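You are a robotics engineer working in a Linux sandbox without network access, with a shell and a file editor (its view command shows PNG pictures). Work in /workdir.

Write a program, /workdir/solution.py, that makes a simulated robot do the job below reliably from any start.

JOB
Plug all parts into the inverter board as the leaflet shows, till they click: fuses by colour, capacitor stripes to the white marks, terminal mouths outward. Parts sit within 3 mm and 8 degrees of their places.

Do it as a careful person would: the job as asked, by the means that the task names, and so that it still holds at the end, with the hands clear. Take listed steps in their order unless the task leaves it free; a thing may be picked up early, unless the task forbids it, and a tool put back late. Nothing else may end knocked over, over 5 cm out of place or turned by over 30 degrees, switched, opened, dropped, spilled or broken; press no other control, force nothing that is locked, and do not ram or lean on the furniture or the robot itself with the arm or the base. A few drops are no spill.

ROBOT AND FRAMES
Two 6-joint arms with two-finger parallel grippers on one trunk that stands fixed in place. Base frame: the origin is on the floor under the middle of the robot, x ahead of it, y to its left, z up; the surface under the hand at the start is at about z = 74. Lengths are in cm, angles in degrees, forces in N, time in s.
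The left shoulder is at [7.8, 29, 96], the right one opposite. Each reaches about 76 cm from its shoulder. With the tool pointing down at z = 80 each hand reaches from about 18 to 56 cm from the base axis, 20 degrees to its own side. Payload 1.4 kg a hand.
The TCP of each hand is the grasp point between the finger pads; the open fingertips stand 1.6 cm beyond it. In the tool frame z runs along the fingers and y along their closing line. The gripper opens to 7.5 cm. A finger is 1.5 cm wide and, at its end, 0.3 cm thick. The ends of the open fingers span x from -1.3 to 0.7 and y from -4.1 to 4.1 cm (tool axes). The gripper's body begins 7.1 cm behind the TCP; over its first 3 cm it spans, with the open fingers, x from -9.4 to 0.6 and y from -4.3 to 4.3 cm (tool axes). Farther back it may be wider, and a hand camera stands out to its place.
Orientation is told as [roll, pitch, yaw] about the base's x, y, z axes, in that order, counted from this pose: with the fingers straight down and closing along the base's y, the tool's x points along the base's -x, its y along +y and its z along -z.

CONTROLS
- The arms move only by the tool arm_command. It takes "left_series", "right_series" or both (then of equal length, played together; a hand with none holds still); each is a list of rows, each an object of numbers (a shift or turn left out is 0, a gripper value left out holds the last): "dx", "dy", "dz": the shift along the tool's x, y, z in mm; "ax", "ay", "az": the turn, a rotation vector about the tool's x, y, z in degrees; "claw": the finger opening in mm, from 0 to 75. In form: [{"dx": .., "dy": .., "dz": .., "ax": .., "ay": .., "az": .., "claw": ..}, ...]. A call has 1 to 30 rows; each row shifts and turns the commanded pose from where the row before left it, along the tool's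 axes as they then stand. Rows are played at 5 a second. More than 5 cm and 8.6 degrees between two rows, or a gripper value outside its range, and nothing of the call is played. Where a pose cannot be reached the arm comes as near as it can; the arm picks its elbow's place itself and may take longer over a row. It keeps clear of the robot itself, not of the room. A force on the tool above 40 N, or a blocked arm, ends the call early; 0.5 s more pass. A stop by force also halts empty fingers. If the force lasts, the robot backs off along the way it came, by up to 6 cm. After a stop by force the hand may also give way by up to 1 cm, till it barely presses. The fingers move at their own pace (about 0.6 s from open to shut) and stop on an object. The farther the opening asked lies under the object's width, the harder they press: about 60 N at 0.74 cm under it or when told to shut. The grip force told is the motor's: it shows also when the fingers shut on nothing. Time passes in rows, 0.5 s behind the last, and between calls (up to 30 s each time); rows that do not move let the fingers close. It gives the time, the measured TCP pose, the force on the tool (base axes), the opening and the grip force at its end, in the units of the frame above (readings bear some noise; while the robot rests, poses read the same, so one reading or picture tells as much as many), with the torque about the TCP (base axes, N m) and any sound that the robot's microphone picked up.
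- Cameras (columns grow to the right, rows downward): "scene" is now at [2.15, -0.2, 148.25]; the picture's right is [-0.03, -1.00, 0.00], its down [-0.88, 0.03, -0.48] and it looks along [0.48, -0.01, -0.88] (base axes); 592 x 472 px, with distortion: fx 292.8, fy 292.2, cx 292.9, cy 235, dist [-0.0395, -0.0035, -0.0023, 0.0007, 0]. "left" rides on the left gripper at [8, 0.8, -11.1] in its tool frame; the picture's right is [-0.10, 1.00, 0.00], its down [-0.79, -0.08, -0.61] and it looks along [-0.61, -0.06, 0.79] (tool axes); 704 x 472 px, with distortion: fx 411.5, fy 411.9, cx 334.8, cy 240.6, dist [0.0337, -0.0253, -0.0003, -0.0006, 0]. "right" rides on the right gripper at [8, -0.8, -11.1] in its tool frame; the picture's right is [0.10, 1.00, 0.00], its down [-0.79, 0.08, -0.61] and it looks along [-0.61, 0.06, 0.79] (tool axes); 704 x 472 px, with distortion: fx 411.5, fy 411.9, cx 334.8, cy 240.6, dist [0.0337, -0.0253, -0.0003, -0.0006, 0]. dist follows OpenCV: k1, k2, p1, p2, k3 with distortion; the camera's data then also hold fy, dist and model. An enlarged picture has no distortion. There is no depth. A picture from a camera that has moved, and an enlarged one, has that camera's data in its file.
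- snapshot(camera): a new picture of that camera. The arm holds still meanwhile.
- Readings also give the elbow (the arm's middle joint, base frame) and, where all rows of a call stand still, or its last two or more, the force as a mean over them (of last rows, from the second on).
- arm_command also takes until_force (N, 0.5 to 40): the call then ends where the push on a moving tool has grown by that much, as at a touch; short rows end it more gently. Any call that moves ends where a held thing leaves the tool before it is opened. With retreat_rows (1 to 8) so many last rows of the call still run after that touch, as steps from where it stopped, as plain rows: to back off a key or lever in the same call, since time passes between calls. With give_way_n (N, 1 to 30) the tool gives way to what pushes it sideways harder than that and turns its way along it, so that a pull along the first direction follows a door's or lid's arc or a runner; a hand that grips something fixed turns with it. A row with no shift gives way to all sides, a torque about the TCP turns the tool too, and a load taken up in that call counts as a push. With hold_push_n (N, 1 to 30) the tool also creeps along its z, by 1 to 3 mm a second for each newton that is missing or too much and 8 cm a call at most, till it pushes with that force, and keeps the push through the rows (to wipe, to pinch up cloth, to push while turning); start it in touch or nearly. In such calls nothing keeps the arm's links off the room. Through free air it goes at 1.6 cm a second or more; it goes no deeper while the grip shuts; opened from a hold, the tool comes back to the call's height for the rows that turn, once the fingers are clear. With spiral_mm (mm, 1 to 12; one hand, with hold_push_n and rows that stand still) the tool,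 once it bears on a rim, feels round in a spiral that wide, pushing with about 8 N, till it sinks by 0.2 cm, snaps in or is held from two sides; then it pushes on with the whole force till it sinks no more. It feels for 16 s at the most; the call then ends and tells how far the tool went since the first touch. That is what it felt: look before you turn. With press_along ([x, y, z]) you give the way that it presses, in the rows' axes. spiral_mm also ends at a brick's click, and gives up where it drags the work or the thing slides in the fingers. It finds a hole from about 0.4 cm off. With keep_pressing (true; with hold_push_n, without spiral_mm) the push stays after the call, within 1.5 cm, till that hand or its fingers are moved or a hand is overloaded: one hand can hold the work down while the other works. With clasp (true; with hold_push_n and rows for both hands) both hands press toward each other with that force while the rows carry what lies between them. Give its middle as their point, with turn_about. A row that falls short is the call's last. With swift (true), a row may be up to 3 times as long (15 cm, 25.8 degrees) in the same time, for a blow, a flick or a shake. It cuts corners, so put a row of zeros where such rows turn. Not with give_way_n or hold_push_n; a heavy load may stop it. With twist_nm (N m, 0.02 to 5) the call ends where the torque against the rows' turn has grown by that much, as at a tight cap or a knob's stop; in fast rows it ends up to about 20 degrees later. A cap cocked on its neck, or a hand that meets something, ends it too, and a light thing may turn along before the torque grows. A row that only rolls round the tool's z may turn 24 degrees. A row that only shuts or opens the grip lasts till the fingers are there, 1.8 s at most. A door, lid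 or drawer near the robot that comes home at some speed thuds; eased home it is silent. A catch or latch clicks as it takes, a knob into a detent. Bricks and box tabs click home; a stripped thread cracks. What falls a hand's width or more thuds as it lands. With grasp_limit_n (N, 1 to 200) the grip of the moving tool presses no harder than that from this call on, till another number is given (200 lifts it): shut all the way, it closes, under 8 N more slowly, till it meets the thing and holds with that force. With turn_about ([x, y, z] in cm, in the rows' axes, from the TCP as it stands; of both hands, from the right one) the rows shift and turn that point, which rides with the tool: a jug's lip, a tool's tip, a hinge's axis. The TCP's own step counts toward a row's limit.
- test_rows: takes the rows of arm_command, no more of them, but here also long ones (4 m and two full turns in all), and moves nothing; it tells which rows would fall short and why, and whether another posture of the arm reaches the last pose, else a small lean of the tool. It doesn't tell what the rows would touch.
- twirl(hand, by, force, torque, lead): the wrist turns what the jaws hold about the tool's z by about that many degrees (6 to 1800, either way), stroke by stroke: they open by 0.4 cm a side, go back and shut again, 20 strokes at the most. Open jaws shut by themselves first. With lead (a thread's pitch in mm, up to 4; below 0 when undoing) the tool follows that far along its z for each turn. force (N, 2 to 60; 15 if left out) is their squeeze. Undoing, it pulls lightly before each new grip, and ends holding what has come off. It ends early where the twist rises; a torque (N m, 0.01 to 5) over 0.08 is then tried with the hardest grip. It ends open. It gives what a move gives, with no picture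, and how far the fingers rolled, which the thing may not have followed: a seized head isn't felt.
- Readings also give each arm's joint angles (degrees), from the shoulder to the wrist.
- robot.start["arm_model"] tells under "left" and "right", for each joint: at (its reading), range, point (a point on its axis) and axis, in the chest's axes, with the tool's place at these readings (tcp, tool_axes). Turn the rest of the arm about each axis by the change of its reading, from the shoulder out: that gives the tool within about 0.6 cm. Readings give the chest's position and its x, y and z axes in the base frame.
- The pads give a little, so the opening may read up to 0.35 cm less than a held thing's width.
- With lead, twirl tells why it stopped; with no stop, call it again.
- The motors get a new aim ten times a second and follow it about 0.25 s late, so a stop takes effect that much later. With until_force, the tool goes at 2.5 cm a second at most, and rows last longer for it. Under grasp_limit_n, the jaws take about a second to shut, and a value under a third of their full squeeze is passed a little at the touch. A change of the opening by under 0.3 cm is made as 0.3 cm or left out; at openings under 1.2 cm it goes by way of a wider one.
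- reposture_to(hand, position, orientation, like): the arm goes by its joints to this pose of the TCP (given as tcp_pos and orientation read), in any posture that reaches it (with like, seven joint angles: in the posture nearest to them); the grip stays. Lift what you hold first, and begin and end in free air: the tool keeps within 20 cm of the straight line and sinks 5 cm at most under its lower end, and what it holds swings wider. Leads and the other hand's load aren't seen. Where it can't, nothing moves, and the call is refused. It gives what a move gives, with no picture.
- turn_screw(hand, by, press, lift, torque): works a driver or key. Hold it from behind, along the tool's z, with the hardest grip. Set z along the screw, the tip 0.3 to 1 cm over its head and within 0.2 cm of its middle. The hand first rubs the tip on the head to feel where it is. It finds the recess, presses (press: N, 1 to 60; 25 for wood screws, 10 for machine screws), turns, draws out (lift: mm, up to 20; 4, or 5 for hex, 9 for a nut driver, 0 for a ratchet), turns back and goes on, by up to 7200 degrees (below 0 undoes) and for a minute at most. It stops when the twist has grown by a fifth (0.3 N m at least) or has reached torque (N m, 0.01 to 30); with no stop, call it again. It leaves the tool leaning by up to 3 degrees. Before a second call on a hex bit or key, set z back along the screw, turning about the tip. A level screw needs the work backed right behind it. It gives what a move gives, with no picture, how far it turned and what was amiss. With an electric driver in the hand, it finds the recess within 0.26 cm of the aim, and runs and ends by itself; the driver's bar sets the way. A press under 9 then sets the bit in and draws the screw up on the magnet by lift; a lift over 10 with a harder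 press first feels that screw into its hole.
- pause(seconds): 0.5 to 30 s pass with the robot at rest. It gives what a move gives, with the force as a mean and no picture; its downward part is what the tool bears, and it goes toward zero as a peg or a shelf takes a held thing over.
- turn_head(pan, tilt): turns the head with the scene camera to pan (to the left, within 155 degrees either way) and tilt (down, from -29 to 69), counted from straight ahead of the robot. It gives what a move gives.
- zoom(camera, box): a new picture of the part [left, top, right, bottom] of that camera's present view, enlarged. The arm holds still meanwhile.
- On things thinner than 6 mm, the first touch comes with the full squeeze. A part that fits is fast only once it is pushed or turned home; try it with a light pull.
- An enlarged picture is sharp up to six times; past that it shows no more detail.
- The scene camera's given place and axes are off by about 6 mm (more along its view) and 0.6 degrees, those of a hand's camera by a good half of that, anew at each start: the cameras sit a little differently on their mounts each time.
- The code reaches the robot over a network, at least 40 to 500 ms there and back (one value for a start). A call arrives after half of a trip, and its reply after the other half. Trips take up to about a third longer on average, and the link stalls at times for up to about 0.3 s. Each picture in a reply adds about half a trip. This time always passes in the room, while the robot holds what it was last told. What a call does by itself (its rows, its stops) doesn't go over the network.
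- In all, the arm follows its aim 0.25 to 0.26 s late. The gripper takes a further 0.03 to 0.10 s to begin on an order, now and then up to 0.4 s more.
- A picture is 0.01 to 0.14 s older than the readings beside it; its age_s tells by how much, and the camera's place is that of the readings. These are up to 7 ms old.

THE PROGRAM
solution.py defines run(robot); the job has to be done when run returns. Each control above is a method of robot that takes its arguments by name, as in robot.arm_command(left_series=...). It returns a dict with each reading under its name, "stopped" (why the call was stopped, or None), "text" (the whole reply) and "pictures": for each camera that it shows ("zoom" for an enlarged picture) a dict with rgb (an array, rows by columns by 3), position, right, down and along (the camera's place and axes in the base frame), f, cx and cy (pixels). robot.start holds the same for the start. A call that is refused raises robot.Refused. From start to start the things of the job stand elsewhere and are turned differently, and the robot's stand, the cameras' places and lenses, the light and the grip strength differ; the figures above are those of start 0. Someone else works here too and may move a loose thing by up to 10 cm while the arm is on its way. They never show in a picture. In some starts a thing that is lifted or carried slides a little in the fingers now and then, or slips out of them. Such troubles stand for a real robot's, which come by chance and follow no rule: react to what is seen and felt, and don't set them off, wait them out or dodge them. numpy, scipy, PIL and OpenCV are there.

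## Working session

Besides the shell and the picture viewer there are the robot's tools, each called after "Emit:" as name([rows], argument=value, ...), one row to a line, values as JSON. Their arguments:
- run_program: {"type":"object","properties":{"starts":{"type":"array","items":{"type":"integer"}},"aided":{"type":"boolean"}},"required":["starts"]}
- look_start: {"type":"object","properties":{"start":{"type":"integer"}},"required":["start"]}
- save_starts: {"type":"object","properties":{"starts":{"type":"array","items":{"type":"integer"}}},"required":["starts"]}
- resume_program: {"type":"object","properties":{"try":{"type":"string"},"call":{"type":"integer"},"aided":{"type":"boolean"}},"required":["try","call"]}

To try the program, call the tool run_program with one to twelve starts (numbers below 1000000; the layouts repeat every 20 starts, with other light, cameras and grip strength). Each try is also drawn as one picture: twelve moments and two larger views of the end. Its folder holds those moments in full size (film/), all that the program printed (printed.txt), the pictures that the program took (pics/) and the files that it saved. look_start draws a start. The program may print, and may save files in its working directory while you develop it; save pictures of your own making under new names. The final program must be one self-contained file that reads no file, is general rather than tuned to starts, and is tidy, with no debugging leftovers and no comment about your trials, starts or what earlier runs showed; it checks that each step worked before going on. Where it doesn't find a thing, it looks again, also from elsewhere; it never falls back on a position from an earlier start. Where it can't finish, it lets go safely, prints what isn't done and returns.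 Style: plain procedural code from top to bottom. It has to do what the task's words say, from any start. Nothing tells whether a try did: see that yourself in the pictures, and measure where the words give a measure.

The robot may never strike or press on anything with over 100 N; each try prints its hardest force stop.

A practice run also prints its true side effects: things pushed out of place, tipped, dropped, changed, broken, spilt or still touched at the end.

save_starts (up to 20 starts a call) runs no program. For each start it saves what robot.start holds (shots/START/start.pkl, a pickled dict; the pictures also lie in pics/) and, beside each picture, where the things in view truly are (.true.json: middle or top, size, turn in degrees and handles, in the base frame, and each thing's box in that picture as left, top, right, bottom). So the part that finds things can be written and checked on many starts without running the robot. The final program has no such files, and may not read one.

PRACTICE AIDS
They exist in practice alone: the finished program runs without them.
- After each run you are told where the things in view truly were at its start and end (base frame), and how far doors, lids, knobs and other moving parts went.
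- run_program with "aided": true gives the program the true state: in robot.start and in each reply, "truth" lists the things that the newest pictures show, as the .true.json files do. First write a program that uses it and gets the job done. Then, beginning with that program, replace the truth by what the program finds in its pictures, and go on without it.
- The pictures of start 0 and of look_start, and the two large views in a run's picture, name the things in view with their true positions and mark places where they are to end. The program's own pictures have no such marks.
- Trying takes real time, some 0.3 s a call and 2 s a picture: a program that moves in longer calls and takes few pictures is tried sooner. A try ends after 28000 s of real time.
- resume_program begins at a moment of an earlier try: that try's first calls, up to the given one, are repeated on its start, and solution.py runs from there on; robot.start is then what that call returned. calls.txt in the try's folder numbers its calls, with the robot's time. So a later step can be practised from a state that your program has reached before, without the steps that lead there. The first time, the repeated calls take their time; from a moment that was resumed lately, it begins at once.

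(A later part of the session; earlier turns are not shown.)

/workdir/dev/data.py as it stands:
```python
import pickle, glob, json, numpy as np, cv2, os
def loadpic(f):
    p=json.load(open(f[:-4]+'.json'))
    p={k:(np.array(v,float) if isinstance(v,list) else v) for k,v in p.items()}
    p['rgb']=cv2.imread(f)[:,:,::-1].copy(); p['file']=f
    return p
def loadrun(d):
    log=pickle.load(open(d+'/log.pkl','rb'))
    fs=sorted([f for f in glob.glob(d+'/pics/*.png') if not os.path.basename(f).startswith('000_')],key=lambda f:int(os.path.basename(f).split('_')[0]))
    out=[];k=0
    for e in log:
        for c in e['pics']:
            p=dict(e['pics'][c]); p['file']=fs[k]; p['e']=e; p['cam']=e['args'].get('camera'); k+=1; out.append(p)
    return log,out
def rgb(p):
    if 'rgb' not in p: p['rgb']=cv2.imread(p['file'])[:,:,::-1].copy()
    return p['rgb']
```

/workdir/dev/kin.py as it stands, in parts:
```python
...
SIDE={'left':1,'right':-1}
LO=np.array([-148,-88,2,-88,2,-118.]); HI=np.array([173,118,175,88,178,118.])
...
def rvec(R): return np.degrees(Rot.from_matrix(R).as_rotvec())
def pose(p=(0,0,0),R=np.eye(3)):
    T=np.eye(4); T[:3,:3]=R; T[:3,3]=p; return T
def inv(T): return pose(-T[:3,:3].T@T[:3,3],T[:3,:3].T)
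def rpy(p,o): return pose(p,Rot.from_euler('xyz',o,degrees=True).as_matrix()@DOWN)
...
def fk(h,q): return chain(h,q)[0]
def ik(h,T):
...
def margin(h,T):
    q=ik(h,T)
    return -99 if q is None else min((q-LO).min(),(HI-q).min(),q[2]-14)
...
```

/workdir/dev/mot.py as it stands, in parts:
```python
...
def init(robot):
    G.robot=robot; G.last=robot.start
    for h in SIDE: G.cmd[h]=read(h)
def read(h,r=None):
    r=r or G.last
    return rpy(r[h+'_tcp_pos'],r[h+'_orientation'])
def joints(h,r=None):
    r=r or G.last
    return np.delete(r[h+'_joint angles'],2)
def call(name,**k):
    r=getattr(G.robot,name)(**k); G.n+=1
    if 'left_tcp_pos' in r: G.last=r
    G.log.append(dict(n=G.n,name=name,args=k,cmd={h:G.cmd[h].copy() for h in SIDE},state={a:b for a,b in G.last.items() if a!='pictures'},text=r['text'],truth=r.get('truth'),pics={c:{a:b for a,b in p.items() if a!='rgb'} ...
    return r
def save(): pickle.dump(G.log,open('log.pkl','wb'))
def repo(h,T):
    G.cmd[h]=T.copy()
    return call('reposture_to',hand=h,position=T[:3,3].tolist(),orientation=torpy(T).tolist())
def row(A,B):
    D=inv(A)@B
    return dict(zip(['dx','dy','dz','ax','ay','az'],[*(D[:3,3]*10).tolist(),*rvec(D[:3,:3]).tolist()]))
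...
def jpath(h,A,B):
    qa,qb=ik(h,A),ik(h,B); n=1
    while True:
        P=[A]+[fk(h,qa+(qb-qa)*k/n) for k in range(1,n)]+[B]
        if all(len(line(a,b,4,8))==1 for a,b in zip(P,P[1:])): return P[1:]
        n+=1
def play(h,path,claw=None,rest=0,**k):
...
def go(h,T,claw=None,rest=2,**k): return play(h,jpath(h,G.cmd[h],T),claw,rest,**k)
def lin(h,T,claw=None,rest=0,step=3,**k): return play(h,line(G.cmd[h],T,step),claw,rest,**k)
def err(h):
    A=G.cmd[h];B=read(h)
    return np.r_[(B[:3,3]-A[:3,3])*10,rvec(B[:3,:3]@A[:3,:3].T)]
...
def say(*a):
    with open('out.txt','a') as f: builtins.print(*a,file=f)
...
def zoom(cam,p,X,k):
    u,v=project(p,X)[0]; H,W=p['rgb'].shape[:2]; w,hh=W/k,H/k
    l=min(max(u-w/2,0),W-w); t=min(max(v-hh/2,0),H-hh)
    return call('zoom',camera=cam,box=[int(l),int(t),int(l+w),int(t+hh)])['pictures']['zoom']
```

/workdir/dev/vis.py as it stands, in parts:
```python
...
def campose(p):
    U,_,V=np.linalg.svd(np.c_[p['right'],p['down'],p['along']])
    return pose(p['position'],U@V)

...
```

```bash
cd /workdir; cat tmp/b2.py tmp/b3.py dev/ba.py; cat solution.py; cat mont.py; cat tmp/k0.py
```

```text
import sys; sys.path.insert(0,'dev'); sys.path.insert(0,'.')
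from data import *; from boardm import *; from mont import mont; from mot import read
import time
BP.update(rv=0,tu=11.8,tv0=.4,tv1=-4.7,baset=18,basez=-1.0)
M=build(boardpieces(BP),0.25)
views=[]
def findboard(p,T0,yaws,bl,rad):
    best=[]
    for T in yaws:
        sh=grid(rad,4); sc=edge_score(M,p,T,sh,2.5,bl); k=sc.argmax(); best.append((sc[k],T,sh[k]))
    sc,T,sh=max(best,key=lambda b:b[0])
    c=np.array([p['cx'],p['cy']]) if 'dist' in p else pixel(p,T[:3,3])
    a,b=ray(p,c),ray(p,c+sh); T=pose(R=rot(np.degrees(np.cross(a,b))))@T
    for r in ((8,8,6,5,4,3),(3,2,2,1.5,1.2,1.2)):
        T,info,q=refine(M,p,T,[2,2,2,4,4,4],blockers=bl,reaches=r)
    return T,q,sc
ims=[]
for d in sorted(glob.glob('runs/005_*')):
    log,P=loadrun(d); p=P[5]; rgb(p); C=campose(p)
    g=p['rgb'].astype(float); m=(g[...,1]>1.4*g[...,0])&(g[...,1]>1.1*g[...,2]); v,u=np.nonzero(m); r=C[:3,:3]@ray(p,np.array([u.mean(),v.mean()]))
    c=C[:3,3]+r*(75.3-C[2,3])/r[2]
    T,q,sc=findboard(p,None,[inv(C)@pose(c,rot([0,0,y])) for y in np.arange(-100,-79,2)],(),40)
    B=C@T; print(d,q,sc,B[:3,3],rvec(B[:3,:3]@rot([0,0,90])))
    views.append((p,T,()))
    if d.endswith('t0'): B0=B
for d in sorted(glob.glob('runs/004_*')):
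    log,P=loadrun(d)
    for p in P[5:]:
        rgb(p); C=campose(p); h=p['cam']; tool=read(h,p['e']['state']); bl=moved(fingers(7.5),inv(C)@tool,.3)
        T,q,sc=findboard(p,None,[pose(R=rot([0,0,a]))@inv(C)@B0 for a in (-6,-3,0,3,6)],bl,70)
        print(p['file'][5:],'%.2f %.2f'%(q,sc),offset(tool,B0@inv(T)@inv(C)@tool))
        if q>.33: views.append((p,T,bl))
        if d.endswith('t20'): ims.append(overlay(p,[(M,T,bl)]))
mont(ims[:6],'tmp/m.png',3,.85)
pickle.dump([({k:v for k,v in p.items() if k in ('file','f','fy','cx','cy','dist','position','right','down','along','e','cam')},T,bl) for p,T,bl in views],open('tmp/bviews.pkl','wb'))
import sys; sys.path.insert(0,'dev'); sys.path.insert(0,'.')
from ba import *; from boardm import *; from mont import mont
BP.update(rv=0,tu=11.8,tv0=.4,tv1=-4.7,baset=18,basez=-1.0)
views=[list(v) for v in pickle.load(open('tmp/bviews.pkl','rb'))]
par=bundle(boardpieces,BP,[k for k in BP if k not in('cap0','hsu','capv','capr','seca')],views,.25,8,reach=(4,3,3,2,2,1.5,1.2,1.2))
pickle.dump(par,open('tmp/bpar.pkl','wb'))
M=build(boardpieces(par),.2)
mont([overlay(v[0],[(M,v[1],v[2])],2)[:600,100:1000] for v in (views[11],views[17],views[18],views[22])],'tmp/m.png',2)
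from data import *; from vis import *
def bundle(fn,par,free,views,pitch,iters=4,psig=0.3,sig=None,reach=(2.5,2,1.5,1.2,1.2,1.2),pose_sigma=[2,2,2,4,4,4]):
    par=dict(par); p0=dict(par); sig=sig or {}
    for it in range(iters):
        M=build(fn(par),pitch); V=np.vstack([q[0] for q in fn(par)])
        dV=np.stack([(np.vstack([q[0] for q in fn({**par,k:par[k]+1e-3})])-V)/1e-3 for k in free],-1)
        A=np.diag([1/sig.get(k,psig)**2 for k in free]); b=A@np.array([p0[k]-par[k] for k in free]); qs=[]
        for v in views:
            p,T,bl=v[:3]; rgb(p); rc=reach[min(it,len(reach)-1)]
            T,_,q=refine(M,p,T,pose_sigma,blockers=bl,reaches=(rc,rc,rc)); v[1]=T; qs.append(q)
            E=seen_edges(M,p,T,bl); C,uv,n,w=edge_pixels(p,T,E); r,s=edge_offsets(p,uv,n,rc)
            J=jacobian(p,C,n,T); ss=E[:,16,None,None]
            D=dV[E[:,14].astype(int)]*(1-ss)+dV[E[:,15].astype(int)]*ss
            K=np.einsum('nd,ndk->nk',J[:,:3],D); W=w*s/(1+(r/(rc*.8))**2)**2
            H=np.linalg.inv(J.T@(J*W[:,None])+np.eye(6)*1e-2); KJ=K.T@(J*W[:,None])
            A+=K.T@(K*W[:,None])-KJ@H@KJ.T; b+=K.T@(W*r)-KJ@H@(J.T@(W*r))
            p.pop('log',None)
        x=np.linalg.solve(A,b)*1.3
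        for k,d in zip(free,x): par[k]+=d
        print(it,'q %.3f'%np.mean(qs),'step %.3f'%abs(x).max())
    sd=np.sqrt(np.diag(np.linalg.inv(A)))
    print(' '.join('%s=%.3f'%(k,par[k])+('(%.2f)'%s if s>.008 else '') for k,s in zip(free,sd)))
    return par
import sys,time; sys.path.insert(0,'/workdir/dev')
from mot import *
def run(robot):
    init(robot); t=time.time()
    park={'left':rpy([18,52,100],[0,0,60]),'right':rpy([18,-52,100],[0,0,-60])}
    for h in SIDE: repo(h,park[h])
    call('turn_head',pan=0,tilt=58)
    r=call('snapshot',camera='scene'); p=r['pictures']['scene']; truth=r['truth']
    for h in SIDE:
        done=set()
        for q in truth:
            c=np.array(q['centre'])
            if q['size'][1]>4 or (c[1]>0)!=(h=='left') or c[0]>62: continue
            key=(q['name'],q['tilt']>40)
            if key in done: continue
            done.add(key)
            for yaw in (-110,-20,70):
                for back in (0,3,6):
                    T=rpy([c[0],c[1],83],[0,0,yaw*SIDE[h]]); T[:3,3]+=T[:3,0]*(3+back)
                    if margin(h,T)>2 and (T@[-9.4,0,0,1])[0]<63 and T[0,3]>20 and (T@[9,0,0,1])[0]<62: break
                else: continue
                go(h,T,rest=3); pp=call('snapshot',camera=h)['pictures'][h]; zoom(h,pp,c,2.6); G.log[-1]['part']=q
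        go(h,park[h])
    h='left'
    for T in (rpy([35,0,100],[0,0,0]),pose([38,0,100],np.array([[-1,0,0],[0,0,-1],[0,-1,0.]])@rot([0,0,0])),pose([38,0,100],np.array([[-1,0,0],[0,0,-1],[0,-1,0.]])@rot([0,0,-90]))):
        say(margin(h,T),ik(h,T))
        if margin(h,T)<0: continue
        go(h,T,rest=4,claw=30); p=call('snapshot',camera='scene')['pictures']['scene']
        zoom('scene',p,(T@[0,0,-10,1])[:3],2); zoom('scene',p,(T@[-2,0,-3,1])[:3],5)
    for c in (0,10,20,40,75):
        play(h,[],c,4); call('snapshot',camera=h); say(G.last['left_finger_gap'])
    save()
import sys, cv2, numpy as np
def mont(files,out,cols=2,scale=1.0,label=True):
    ims=[]
    for f in files:
        im=cv2.imread(f) if isinstance(f,str) else f
        if scale!=1: im=cv2.resize(im,None,fx=scale,fy=scale,interpolation=cv2.INTER_AREA if scale<1 else cv2.INTER_CUBIC)
        if label and isinstance(f,str):
            cv2.putText(im,f.split('/')[-1][:-4],(3,14),0,0.45,(0,0,0),3); cv2.putText(im,f.split('/')[-1][:-4],(3,14),0,0.45,(0,255,255),1)
        ims.append(im)
    h=max(i.shape[0] for i in ims); w=max(i.shape[1] for i in ims)
    rows=(len(ims)+cols-1)//cols
    M=np.zeros((rows*h,cols*w,3),np.uint8)
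    for k,i in enumerate(ims): M[k//cols*h:k//cols*h+i.shape[0],k%cols*w:k%cols*w+i.shape[1]]=i
    cv2.imwrite(out,M)
if __name__=='__main__':
    mont(sys.argv[4:],sys.argv[1],int(sys.argv[2]),float(sys.argv[3]))
import pickle, numpy as np
from scipy.spatial.transform import Rotation as Rot
np.set_printoptions(precision=3,suppress=True,linewidth=160)
for h in ['left','right']:
  out=[]
  for i in range(20):
    d=pickle.load(open(f'shots/{i}/start.pkl','rb'))
    m=d['arm_model'][h]
    P=np.array(m['point']);A=np.array(m['axis']);at=np.array(m['at'])
    tgt=np.array([0,0,0,90,90,90,0.])
    T=np.eye(4); ps=[];As=[]
    for j in range(7):
        ps.append(T[:3,:3]@P[j]+T[:3,3]); As.append(T[:3,:3]@A[j])
        if j==2: continue
        R=Rot.from_rotvec(A[j]/np.linalg.norm(A[j])*np.radians(tgt[j]-at[j])).as_matrix()
        M=np.eye(4);M[:3,:3]=R;M[:3,3]=P[j]-R@P[j]
        T=T@M
    out.append(np.vstack([ps,As,T[:3,:3]@m['tcp']+T[:3,3],(T[:3,:3]@np.array(m['tool_axes']).T).T]))
    if i<3: print(h,np.array(m['tcp'])+d['chest position']-np.array(d[h+'_tcp_pos']))
  out=np.array(out)
  print(np.hstack([out.mean(0),out.std(0)]))
```

View /workdir/start0/pics/000_scene.png

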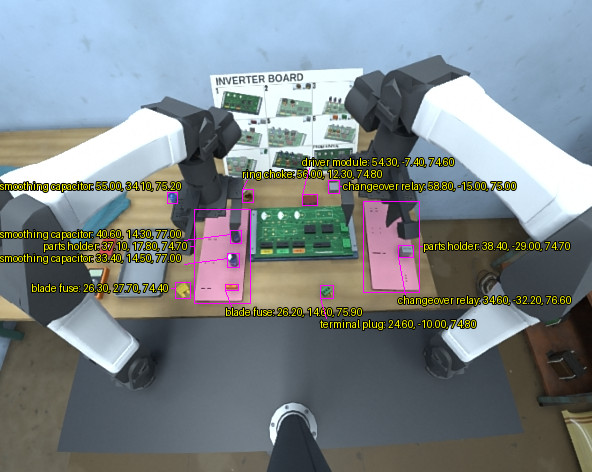

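```bash
cd /workdir; ls runs/005_start0/pics | head -40; python3 mont.py tmp/m.png 2 1 runs/005_start0/pics/002_zoom.png runs/005_start0/pics/003_zoom.png runs/005_start0/pics/004_zoom.png runs/005_start0/pics/005_zoom.png; ls runs/006_start0/pics | tail -20
```

```text
000_left.json
000_left.png
000_right.json
000_right.png
000_scene.json
000_scene.png
005_scene.json
005_scene.png
006_zoom.json
006_zoom.png
007_zoom.json
007_zoom.png
008_zoom.json
008_zoom.png
009_zoom.json
009_zoom.png
010_zoom.json
010_zoom.png
011_zoom.json
011_zoom.png
012_zoom.json
012_zoom.png
013_zoom.json
013_zoom.png
014_zoom.json
014_zoom.png
015_zoom.json
015_zoom.png
016_zoom.json
016_zoom.png
017_zoom.json
017_zoom.png
018_zoom.json
018_zoom.png
019_zoom.json
019_zoom.png
020_zoom.json
020_zoom.png
021_zoom.json
021_zoom.png
095_right.json
095_right.png
096_zoom.json
096_zoom.png
100_scene.json
100_scene.png
101_zoom.json
101_zoom.png
102_zoom.json
102_zoom.png
104_left.json
104_left.png
106_left.json
106_left.png
108_left.json
108_left.png
111_left.json
111_left.png
113_left.json
113_left.png[ WARN:0@0.011] global loadsave.cpp:275 findDecoder imread_('runs/005_start0/pics/002_zoom.png'): can't open/read file: check file path/integrity
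[ WARN:0@0.011] global loadsave.cpp:275 findDecoder imread_('runs/005_start0/pics/003_zoom.png'): can't open/read file: check file path/integrity
[ WARN:0@0.011] global loadsave.cpp:275 findDecoder imread_('runs/005_start0/pics/004_zoom.png'): can't open/read file: check file path/integrity
[ WARN:0@0.011] global loadsave.cpp:275 findDecoder imread_('runs/005_start0/pics/005_zoom.png'): can't open/read file: check file path/integrity
Traceback (most recent call last):
  File "/workdir/mont.py", line 16, in <module>
    mont(sys.argv[4:],sys.argv[1],int(sys.argv[2]),float(sys.argv[3]))
    ~~~~^^^^^^^^^^^^^^^^^^^^^^^^^^^^^^^^^^^^^^^^^^^^^^^^^^^^^^^^^^^^^^
  File "/workdir/mont.py", line 10, in mont
    h=max(i.shape[0] for i in ims); w=max(i.shape[1] for i in ims)
  File "/workdir/mont.py", line 10, in <genexpr>
    h=max(i.shape[0] for i in ims); w=max(i.shape[1] for i in ims)
          ^^^^^^^
AttributeError: 'NoneType' object has no attribute 'shape'
```

View /workdir/tmp/m.png

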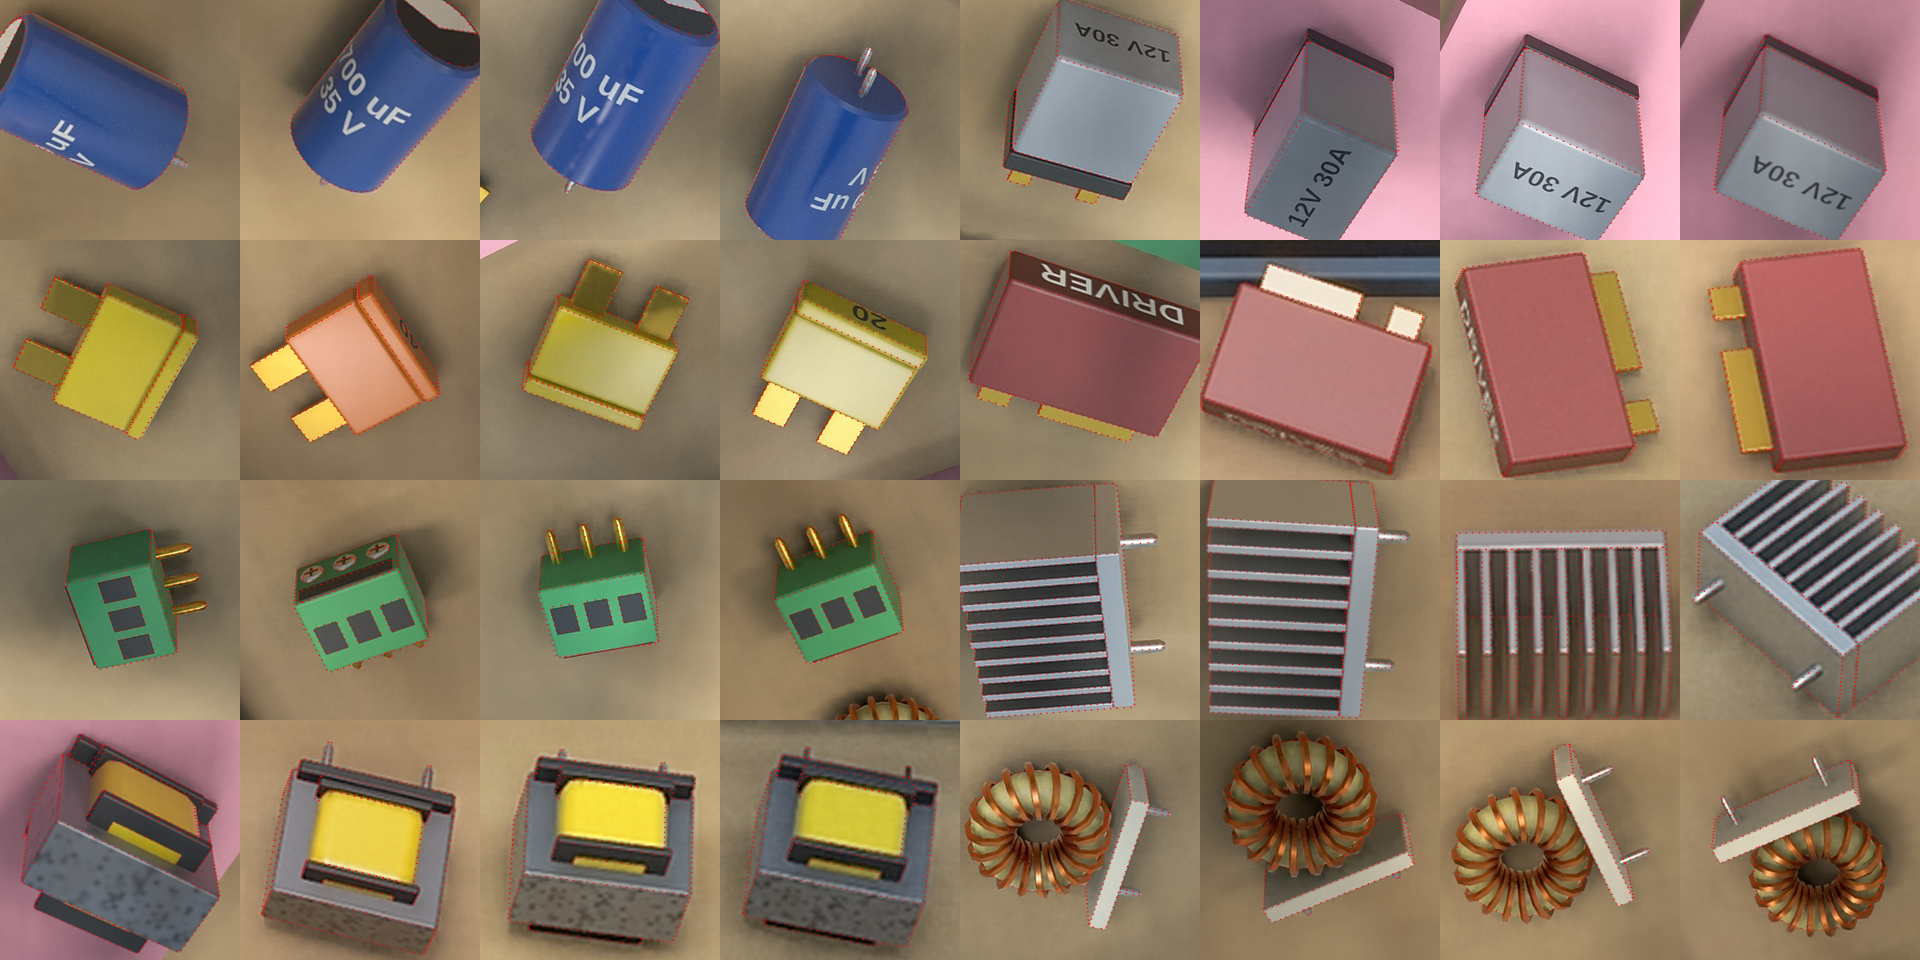

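```bash
cd /workdir; python3 mont.py tmp/m.png 2 1 runs/005_start0/pics/006_zoom.png runs/005_start0/pics/007_zoom.png runs/005_start0/pics/008_zoom.png runs/005_start0/pics/009_zoom.png; python3 mont.py tmp/m2.png 3 0.9 runs/006_start0/pics/101_zoom.png runs/006_start0/pics/102_zoom.png runs/006_start0/pics/104_left.png runs/006_start0/pics/108_left.png runs/006_start0/pics/111_left.png runs/006_start0/pics/113_left.png
```

```text
(no output)
```

View /workdir/tmp/m.png

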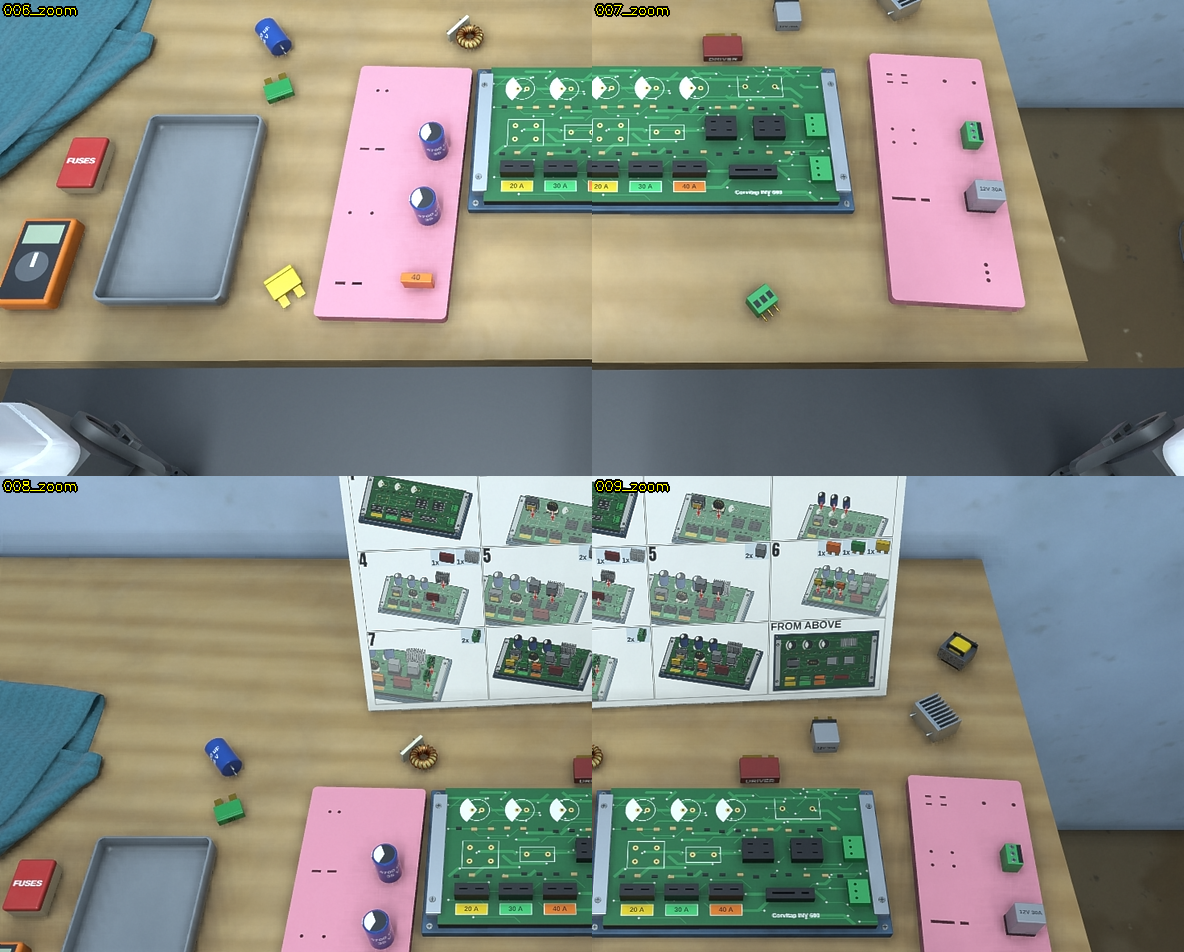

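View /workdir/tmp/m2.png

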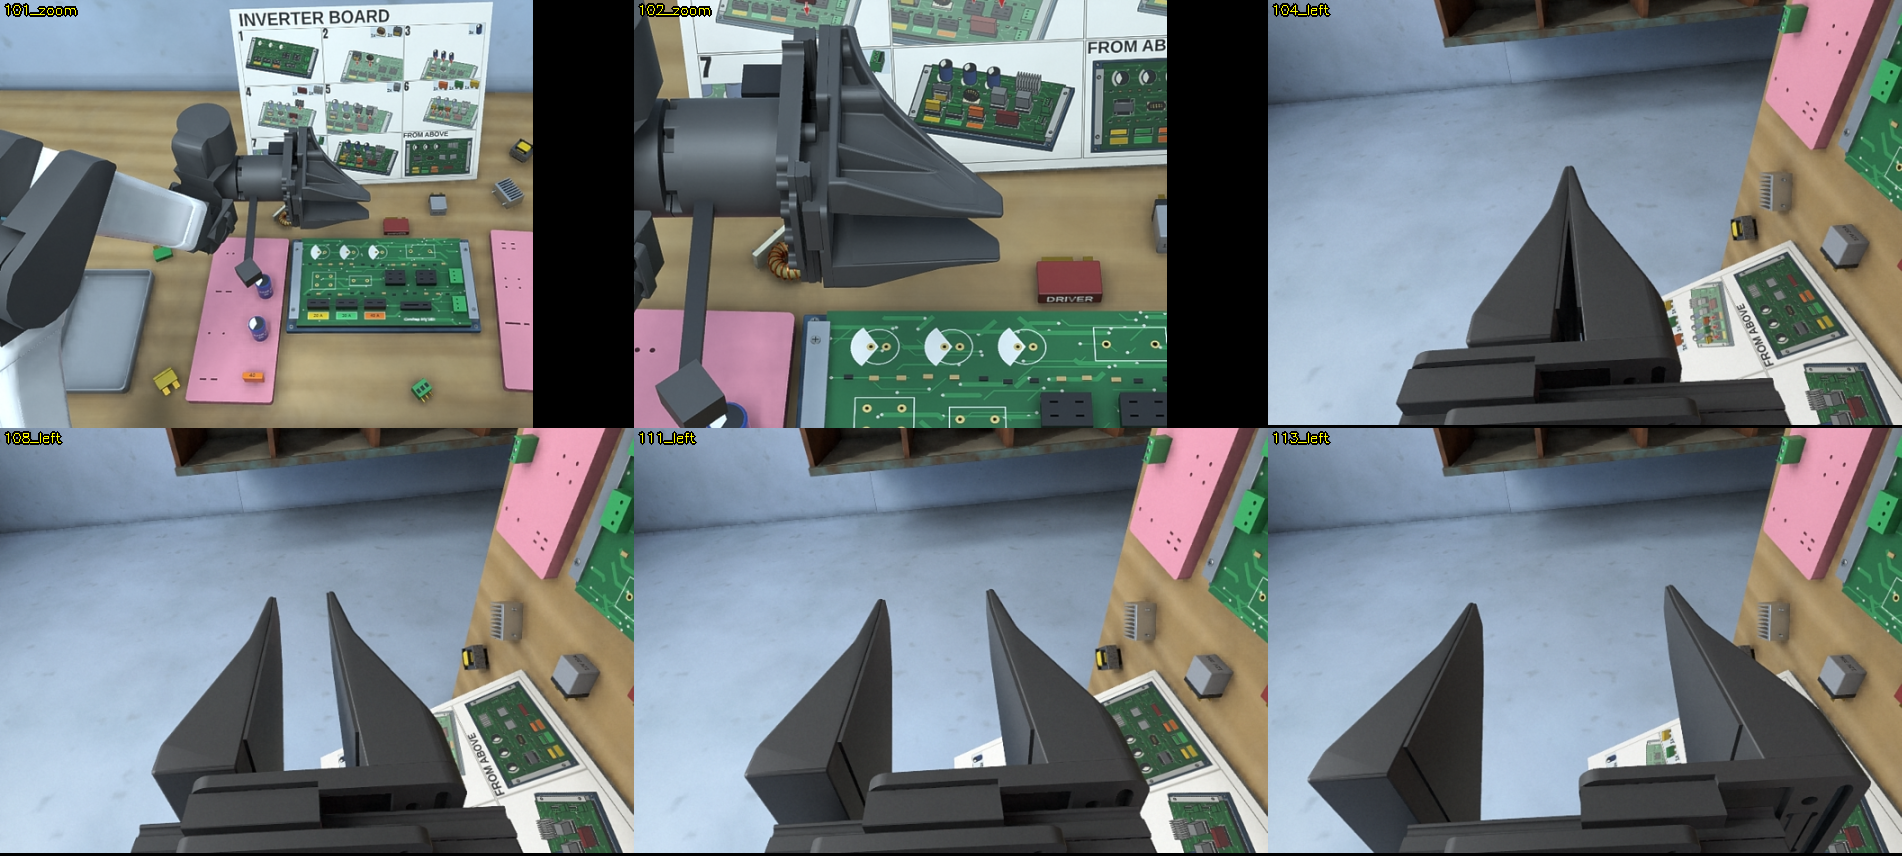

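```bash
cd /workdir; cat > tmp/c1.py <<'E'
import sys; sys.path.insert(0,'dev')
from data import *; from vis import *; from mot import read, joints
V=pickle.load(open('tmp/bviews.pkl','rb'))
for p,T,bl in V:
    if p['cam']=='scene' or 'start0/' not in p['file'] : continue
    h=p['cam']; s=p['e']['state']; q=joints(h,s)
    print(p['file'][5:],q,ik(h,read(h,s))-q, )
    M=inv(read(h,s))@campose(p)
print(M, len(V))
for i in range(6):
    d=pickle.load(open(f'shots/{i}/start.pkl','rb'))
    for h in SIDE:
        p=d['pictures'][h]; M=inv(read(h,d))@campose(p); print(i,h,M[:3,3],rvec(M[:3,:3]),p['f'],p['cx'],p['cy'],d['chest position'],np.array(d['chest axes'])[0])
E
python3 tmp/c1.py; grep -n "" runs/003_start0/printed.txt | head -60
```

```text
004_start0/pics/087_left.png [35.8 44.7 72.1 64.7 89.6 35. ] [ 0.03 -0.01 -0.06 -0.    0.01 -0.08]
004_start0/pics/089_left.png [ 41.5  53.1  57.9  68.3  89.6 -47.2] [-0.01  0.03 -0.04 -0.05  0.02 -0.01]
004_start0/pics/092_left.png [ 42.9  38.8  76.9  65.6  89.6 -86.1] [-0.01 -0.03  0.07 -0.07  0.01  0.08]
004_start0/pics/095_left.png [31.8 38.1 78.3 64.8 89.7 90.9] [ 0.06  0.08 -0.05  0.07 -0.02  0.06]
004_start0/pics/097_left.png [46.5 52.6 49.6 58.9 94.9 16.5] [ 0.01 -0.12  0.22 -0.12 -0.03 -0.05]
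004_start0/pics/100_left.png [31.5 57.9 52.5 67.7 90.6 31.1] [ 0.02  0.05 -0.1   0.06 -0.05  0.  ]
004_start0/pics/104_right.png [28.9 34.5 86.7 59.4 89.4 28.3] [-0.01 -0.04 -0.03  0.03 -0.04 -0.01]
004_start0/pics/106_right.png [37.5 50.1 54.5 74.6 89.6  8.2] [ 0.03  0.04  0.01  0.08 -0.01  0.03]
004_start0/pics/109_right.png [ 34.3  43.3  79.4  58.8  89.7 -55.1] [ 0.03 -0.04  0.1  -0.15  0.05  0.04]
004_start0/pics/111_right.png [ 38.9  45.5  58.3  75.4  89.7 -51.3] [ 0.05 -0.14  0.2  -0.07 -0.07 -0.05]
004_start0/pics/113_right.png [ 37.2  30.3  90.5  60.6  89.7 -92.5] [-0.02  0.    0.04 -0.03 -0.04 -0.13]
004_start0/pics/116_right.png [24.4 30.5 89.4 60.5 89.8 83.4] [-0.05 -0.03  0.02  0.04 -0.05  0.04]
004_start0/pics/118_right.png [31.5 51.8 62.2 82.4 80.5 31.1] [-0.01  0.07 -0.13  0.09 -0.01 -0.09]
004_start0/pics/121_right.png [41.9 42.3 71.1 48.7 93.7 12.2] [-0.04  0.07 -0.1  -0.02 -0.02 -0.07]
004_start0/pics/123_right.png [23.  48.2 71.3 59.9 90.6 22.6] [ 0.01  0.08 -0.07  0.06 -0.05 -0.09]
[[  0.1   -0.79  -0.61   7.99]
 [  1.     0.08   0.06  -0.73]
 [  0.    -0.61   0.79 -11.06]
 [  0.     0.     0.     1.  ]] 69
0 left [  7.88   0.76 -11.07] [-28.5  -31.42  91.79] 411.5 334.8 240.6 [-0.01, 0.0, 96.0] [ 1. -0.  0.]
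0 right [  7.98  -0.75 -11.05] [-30.57 -27.83  81.09] 411.5 334.8 240.6 [-0.01, 0.0, 96.0] [ 1. -0.  0.]
1 left [  7.87   0.8  -11.06] [-28.51 -31.28  91.78] 411.5 334.8 240.6 [-0.01, 0.01, 95.99] [ 1. -0.  0.]
1 right [  7.98  -0.77 -11.05] [-30.69 -27.7   81.03] 411.5 334.8 240.6 [-0.01, 0.01, 95.99] [ 1. -0.  0.]
2 left [  7.88   0.85 -11.07] [-28.44 -31.28  91.68] 411.5 334.8 240.6 [0.0, 0.0, 96.0] [ 1. -0.  0.]
2 right [  8.01  -0.76 -11.05] [-30.65 -27.68  81.  ] 411.5 334.8 240.6 [0.0, 0.0, 96.0] [ 1. -0.  0.]
3 left [  8.06   1.01 -11.08] [-28.41 -31.29  91.79] 411.5 334.8 240.6 [-0.01, -0.0, 95.99] [ 1. -0.  0.]
3 right [  8.09  -0.73 -11.05] [-30.55 -27.66  81.08] 411.5 334.8 240.6 [-0.01, -0.0, 95.99] [ 1. -0.  0.]
4 left [  7.87   0.73 -11.07] [-28.43 -31.3   91.81] 411.5 334.8 240.6 [0.0, 0.02, 96.0] [ 1. -0.  0.]
4 right [  7.95  -0.79 -11.04] [-30.59 -27.64  81.09] 411.5 334.8 240.6 [0.0, 0.02, 96.0] [ 1. -0.  0.]
5 left [  8.15   0.87 -11.07] [-28.5  -31.28  91.78] 411.5 334.8 240.6 [-0.01, -0.01, 96.0] [ 1. -0.  0.]
5 right [  8.08  -0.74 -11.06] [-30.68 -27.72  81.1 ] 411.5 334.8 240.6 [-0.01, -0.01, 96.0] [ 1. -0.  0.]
1:['Refused', 'start'] /workdir/runs/003_start0 3.13.15 (main, Aug  5 2026, 12:25:43) [GCC 15.3.0]
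2:dict_keys(['stopped', 'text', 'clock', 'left_tcp_pos', 'left_orientation', 'left_ft_force', 'left_wrist_torque', 'left_finger_gap', 'left_grasp_force', 'left_joint angles', 'left_elbow', 'right_tcp_pos', 'right_orientation', 'right_ft_force', 'right_wrist_torque', 'right_finger_gap', 'right_grasp_force', 'right_joint angles', 'right_elbow', 'chest position', 'chest axes', 'head pan, tilt', 'truth', 'pictures', 'arm_model'])
3:[{'name': 'smoothing capacitor', 'centre': [55.0, 34.1, 75.2], 'size': [2.5, 2.5, 4.7], 'yaw': -141.0, 'tilt': 90, 'foot_top_z': [74.0, 76.5]}, {'name': 'smoothing capacitor', 'centre': [33.4, 14.5, 77.0], 'size': [2.5, 2.5, 4.7], 'yaw': -91.0, 'tilt': 0, 'foot_top_z': [74.7, 79.4]}, {'name': 'smoothing capacitor', 'centre': [40.6, 14.3, 77.0], 'size': [2.5, 2.5, 4.7], 'yaw': -91.0, 'tilt': 0, 'foot_top_z': [74.7, 79.4]}, {'name': 'heat sink', 'centre': [60.8, -27.9, 75.2], 'size': [4.6, 2.4, 4.2], 'yaw': 28.0, 'tilt': 90, 'foot_top_z': [74.0, 76.4]}, {'name': 'drive transformer', 'centre': [71.3, -32.7, 75.5], 'size': [3.6, 3.0, 3.7], 'yaw': -133.0, 'tilt': 90, 'foot_top_z': [74.0, 77.0]}, {'name': 'ring choke', 'centre': [56.0, 12.3, 74.8], 'size': [3.4, 1.6, 4.2], 'yaw': -39.0, 'tilt': 91, 'foot_top_z': [73.9, 75.6]}, {'name': 'changeover relay', 'centre': [58.8, -15.0, 75.0], 'size': [2.8, 2.1, 4.1], 'yaw': -89.0, 'tilt': 90, 'foot_top_z': [74.0, 76.1]}, {'name': 'changeover relay', 'centre': [34.6, -32.2, 76.6], 'size': [2.8, 2.1, 4.1], 'yaw': -94.0, 'tilt': 0, 'foot_top_z': [74.6, 78.7]}, {'name': 'blade fuse', 'centre': [26.3, 27.7, 74.4], 'size': [2.9, 0.9, 3.3], 'yaw': 128.0, 'tilt': 87, 'foot_top_z': [73.8, 74.9]}, {'name': 'blade fuse', 'centre': [49.1, 32.9, 74.4], 'size': [2.9, 0.9, 3.3], 'yaw': -65.0, 'tilt': 87, 'foot_top_z': [73.8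, 74.9]}, {'name': 'blade fuse', 'centre': [26.2, 14.6, 75.9], 'size': [2.9, 0.9, 3.3], 'yaw': -91.0, 'tilt': 0, 'foot_top_z': [74.3, 77.6]}, {'name': 'driver module', 'centre': [54.3, -7.4, 74.6], 'size': [4.4, 1.2, 3.5], 'yaw': -89.0, 'tilt': 90, 'foot_top_z': [74.0, 75.2]}, {'name': 'terminal plug', 'centre': [41.8, -32.6, 75.9], 'size': [1.6, 2.4, 2.7], 'yaw': -94.0, 'tilt': 0, 'foot_top_z': [74.6, 77.3]}, {'name': 'terminal plug', 'centre': [24.6, -10.0, 74.8], 'size': [1.6, 2.4, 2.7], 'yaw': -144.0, 'tilt': 90, 'foot_top_z': [74.0, 75.6]}, {'name': 'parts holder', 'centre': [37.1, 17.8, 74.7], 'size': [12.4, 28.0, 1.4], 'yaw': -91.0, 'tilt': 0, 'foot_top_z': [74.0, 75.4]}, {'name': 'parts holder', 'centre': [38.4, -29.0, 74.7], 'size': [12.4, 28.0, 1.4], 'yaw': -94.0, 'tilt': 0, 'foot_top_z': [74.0, 75.4]}]
4:clock: 1.6
5:left_tcp_pos: [25.58, 45.3, 99.94]
6:left_orientation: [1.1, -0.2, 3.0]
7:left_ft_force: [3.9, 1.3, 1.4]
8:left_wrist_torque: [0.03, -0.01, 0.05]
9:left_finger_gap: 7.49
10:left_grasp_force: 0.1
11:left_joint angles: [-32.4, 2.3, 0.0, 97.9, 79.1, 90.9, -29.5]
12:left_elbow: [8.59, 31.59, 122.39]
13:right_tcp_pos: [29.51, -15.25, 102.89]
14:right_orientation: [0.8, 0.0, 0.6]
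15:right_ft_force: [-0.7, -0.1, -1.1]
16:right_wrist_torque: [0.03, -0.05, 0.01]
17:right_finger_gap: 7.49
18:right_grasp_force: 0.1
19:right_joint angles: [27.6, 10.3, 0.0, 82.2, 87.2, 89.3, 27.0]
20:right_elbow: [12.02, -26.9, 121.99]
21:chest position: [-0.01, 0.01, 96.0]
22:chest axes: [[1.0, 0.0001, 0.0], [-0.0001, 1.0, 0.0], [0.0, 0.0, 1.0]]
23:head pan, tilt: [-1.7, 61.6] 1.795717716217041
24:clock: 3.2
25:left_tcp_pos: [25.35, 45.39, 99.89]
26:left_orientation: [0.5, 0.0, 0.5]
27:left_ft_force: [4.3, 2.1, 1.8]
28:left_wrist_torque: [0.1, 0.06, 0.07]
29:left_finger_gap: 7.49
30:left_grasp_force: 0.0
31:left_joint angles: [-32.7, 2.3, 0.0, 98.0, 79.5, 90.5, -32.2]
32:left_elbow: [8.59, 31.59, 122.39]
33:right_tcp_pos: [25.12, -44.67, 99.99]
34:right_orientation: [0.5, 1.1, -3.0]
35:right_ft_force: [3.2, -2.0, 1.7]
36:right_wrist_torque: [0.04, 0.01, -0.02]
37:right_finger_gap: 7.49
38:right_grasp_force: 0.0
39:right_joint angles: [-32.3, 2.5, 0.0, 97.7, 81.0, 90.1, -29.3]
40:right_elbow: [8.71, -31.71, 122.41]
41:chest position: [-0.01, 0.0, 96.0]
42:chest axes: [[1.0, -0.0001, 0.0], [0.0001, 1.0, 0.0], [0.0, 0.0, 1.0]]
43:head pan, tilt: [-1.7, 61.6] 3.7190017700195312
44:clock: 4.5
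45:left_tcp_pos: [25.33, 45.4, 99.89]
46:left_orientation: [0.5, 0.0, 0.5]
47:left_ft_force: [4.1, 2.1, 1.8]
48:left_wrist_torque: [0.07, -0.01, 0.06]
49:left_finger_gap: 7.49
50:left_grasp_force: 0.1
51:left_joint angles: [-32.7, 2.2, 0.0, 98.0, 79.5, 90.5, -32.2]
52:left_elbow: [8.59, 31.59, 122.39]
53:right_tcp_pos: [25.13, -45.05, 99.91]
54:right_orientation: [0.3, 0.8, -0.6]
55:right_ft_force: [3.8, -2.8, 2.8]
56:right_wrist_torque: [0.01, 0.04, -0.07]
57:right_finger_gap: 7.49
58:right_grasp_force: 0.0
59:right_joint angles: [-32.6, 2.4, 0.0, 97.9, 80.5, 90.1, -32.0]
60:right_elbow: [8.6, -31.7, 122.4]
```

```bash
cd /workdir; cat > tmp/c1.py <<'E'
import sys; sys.path.insert(0,'dev')
from data import *; from vis import *; from mot import read, joints
np.set_printoptions(precision=3)
V=pickle.load(open('tmp/bviews.pkl','rb'))
for h in SIDE:
  A=[];B=[]
  for p,T,bl in V:
    if p['cam']!=h : continue
    s=p['e']['state']; q=joints(h,s)
    M=inv(read(h,s))@campose(p); A.append(np.r_[M[:3,3],rvec(M[:3,:3])]); M=inv(fk(h,q))@campose(p); B.append(np.r_[M[:3,3],rvec(M[:3,:3])])
  print(h,len(A),np.mean(A,0),np.std(A,0)); print(np.mean(B,0),np.std(B,0))
print(p['position'],p['right'],s['right_tcp_pos'],s['right_orientation'],repr(p['position'][0]),repr(p['right'][0]))
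E
python3 tmp/c1.py
```

```text
left 23 [  8.036   0.774 -11.065 -28.434 -31.404  91.788] [0.112 0.105 0.021 0.096 0.059 0.058]
[  8.042   0.772 -11.058 -28.444 -31.396  91.794] [0.107 0.103 0.027 0.08  0.09  0.069]
right 36 [  8.05   -0.794 -11.06  -30.546 -27.759  81.111] [0.039 0.047 0.017 0.073 0.077 0.068]
[  8.046  -0.793 -11.06  -30.55  -27.763  81.1  ] [0.048 0.042 0.024 0.075 0.081 0.077]
[ 36.27 -12.96  93.46] [-0.105  0.994 -0.007] [44.67, -12.07, 82.65] [-0.1, -1.8, 0.5] np.float64(36.27) np.float64(-0.1055)
```

```bash
cd /workdir; cat > tmp/h1.py <<'E'
import sys; sys.path.insert(0,'dev')
from kin import *
# handover pose search: part frame X=W, Y=-N (N=+Y here), Z top
def G(z,x,p): 
    z=np.array(z,float);x=np.array(x,float); return pose(p,np.c_[x,np.cross(z,x),z])
Rs=Rot.random(6000,random_state=1).as_matrix()
for picker in SIDE:
  rec='left' if picker=='right' else 'right'
  for fp in (1,-1):
    for fr in (1,-1):
        G1=G([0,-1,0],[0,0,fp],[0,.9,1.3]); G2=G([0,0,-1],[fr,0,0],[0,0,3.])
        best=[]
        for R in Rs:
            if R[2,1]<-.1 or R[2,2]<-.1: continue
            T=pose([36,0,88],R); m=min(margin(picker,T@G1),margin(rec,T@G2))
            low=min((T@g@[x,y,z,1])[2] for g in(G1,G2) for x,y,z in[(-9.4,5,-7),(-9.4,-5,-7),(9.5,0,-11),(-4.4,0,-20)])
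            best.append((m,low,R))
        best.sort(key=lambda b:-b[0]); m,low,R=best[0]; T=pose([36,0,88],R)
        print(picker,fp,fr,'n',sum(b[0]>5 for b in best),'m %.0f low %.1f'%(m,low),'N',R[:,1],'Z',R[:,2],ik(picker,T@G1).round(),ik(rec,T@G2).round())
E
python3 tmp/h1.py
```

```text
left 1 1 n 66 m 32 low 84.3 N [0.25 0.5  0.83] Z [-0.88 -0.23  0.41] [29. 38. 84. 56. 56. 50.] [ 69.  23. 140. -35. 138. -85.]
left 1 -1 n 110 m 32 low 84.6 N [0.37 0.74 0.56] Z [-0.6  -0.27  0.75] [23. 44. 89. 53. 34. 59.] [ 46.   4. 129.   8. 104.  75.]
left -1 1 n 51 m 19 low 81.0 N [-0.87 -0.31  0.39] Z [ 0.44 -0.84  0.31] [ 67.  43.  87.  41. 157.  10.] [17. 53. 89. 68. 21. 83.]
left -1 -1 n 245 m 49 low 91.2 N [-0.33  0.63  0.7 ] Z [-0.13 -0.76  0.63] [ 45.   9. 125.   1.  77. -41.] [ 26.  16. 120.   8.  51.  24.]
right 1 1 n 135 m 35 low 84.8 N [ 0.1  -0.82  0.56] Z [-0.75  0.31  0.59] [ 23.  29. 115.  13.  38.  73.] [ 50.   2. 140. -13. 112.  61.]
right 1 -1 n 78 m 31 low 83.5 N [ 0.25 -0.49  0.84] Z [-0.92  0.14  0.36] [29. 39. 83. 57. 57. 43.] [ 71.  27. 135. -33. 146. -82.]
right -1 1 n 251 m 49 low 88.3 N [-0.16 -0.8   0.58] Z [-0.02  0.59  0.81] [ 36.  11. 126.  -3.  56. -36.] [ 29.  24. 101.  35.  60.  26.]
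right -1 -1 n 52 m 19 low 86.4 N [ 0.19 -0.64  0.74] Z [-0.71  0.44  0.56] [ 36.  19. 107.  37.  51. -98.] [ 61.  10. 147. -29. 114. -99.]
```

```bash
cd /workdir; cat > solution.py <<'E'
import sys,time; sys.path.insert(0,'/workdir/dev')
from mot import *
from vis import carry
HP=np.array([[x,y,z,1] for x,y,z in [(0,4,1.6),(0,-4,1.6),(-9.4,7,-7),(-9.4,-7,-7),(1,7,-7),(1,-7,-7),(10,2,-11),(10,-2,-11),(-8,0,-17),(0,0,-17),(-4.4,4,-17),(-4.4,-4,-17)]],float)
def ok(h,T):
    if margin(h,T)<5: return False
    P=HP@T.T; return P[:,2].min()>81.5 and P[:,0].max()<60 and P[:,0].min()>20 and P[:,2].max()<125
def run(robot):
    init(robot); rng=np.random.default_rng(int(robot.start['left_tcp_pos'][0]*1000+robot.start['right_tcp_pos'][1]*77777)%9973)
    park={'left':rpy([18,52,100],[0,0,60]),'right':rpy([18,-52,100],[0,0,-60])}
    for h in SIDE: repo(h,park[h])
    call('turn_head',pan=0,tilt=58)
    r=call('snapshot',camera='scene'); p=r['pictures']['scene']
    c=np.mean([q['centre'] for q in r['truth'] if q['name']=='parts holder'] or [[40,-5,75]],0); c=np.array([43,-5,76.])
    zoom('scene',p,c,3.6)
    from vis import campose
    for h in SIDE:
        M=inv(read(h,robot.start))@campose(robot.start['pictures'][h])
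        Ts=[]
        while len(Ts)<26:
            q=rng.uniform(LO,HI); q[0]=rng.uniform(0,70); T=fk(h,q); C=T@M; v=(inv(C)@[*c,1])[:3]
            if v[2]<14 or v[2]>30 or abs(v[0])>.45*v[2] or not -.45*v[2]<v[1]<.1*v[2] or C[2,3]<88 or T[2,2]>-.15: continue
            if ik(h,T) is None or abs(ik(h,T)-q).max()>1 or not ok(h,T): continue
            Ts.append(T)
        home=rpy([32,SIDE[h]*8,92],[0,0,0]); go(h,home)
        while Ts:
            q=ik(h,G.cmd[h]); T=Ts.pop(int(np.argmin([abs(ik(h,T)-q).max() for T in Ts])))
            if not all(ok(h,A) for A in jpath(h,G.cmd[h],T)):
                if not all(ok(h,A) for A in jpath(h,home,T)+jpath(h,home,G.cmd[h])): continue
                go(h,home,rest=0)
            r=go(h,T,rest=3)
            if r['stopped']: say(r['stopped']); repo(h,home); continue
            call('snapshot',camera=h)
        go(h,home); go(h,rpy([27,SIDE[h]*20,86],[0,0,0]))
        for g in (75,30,0):
            play(h,[],g,4); pp=call('snapshot',camera=h)['pictures'][h]
            for s in ((1,-1) if g>50 else (0,)): zoom(h,pp,(read(h)@[0,s*3.7,-.5,1])[:3],2.8)
        play(h,[],75,2); go(h,park[h])
    def Gr(z,x,p):
        z=np.array(z,float);x=np.array(x,float); return pose(p,np.c_[x,np.cross(z,x),z])
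    N=np.array([-.33,.63,.7]);Z=np.array([-.13,-.76,.63]); N/=np.linalg.norm(N); Z-=N*(N@Z); Z/=np.linalg.norm(Z)
    T=pose([36,0,92],np.c_[np.cross(N,Z),N,Z]); G1=Gr([0,-1,0],[0,0,-1],[0,.9,-.8]); G2=Gr([0,0,-1],[-1,0,0],[0,0,3.])
    go('left',T@G1,claw=44); go('right',T@G2@pose([0,0,-8]),claw=20)
    for d in (8,5,3,2,1,0,-1):
        rows=[row(G.cmd['right'],T@G2@pose([0,0,-d]))]
        say(d,[v for k,v in call('test_rows',right_series=rows).items() if 'short' in k])
        r=lin('right',T@G2@pose([0,0,-d]),rest=2); say(d,err('right'),r['stopped'],r['text'][:200].split('clock')[0])
        if d in(5,3,0):
            for h in SIDE: call('snapshot',camera=h)
            pp=call('snapshot',camera='scene')['pictures']['scene']; zoom('scene',pp,T[:3,3],4)
    save()
E
```

```text
(no output)
```

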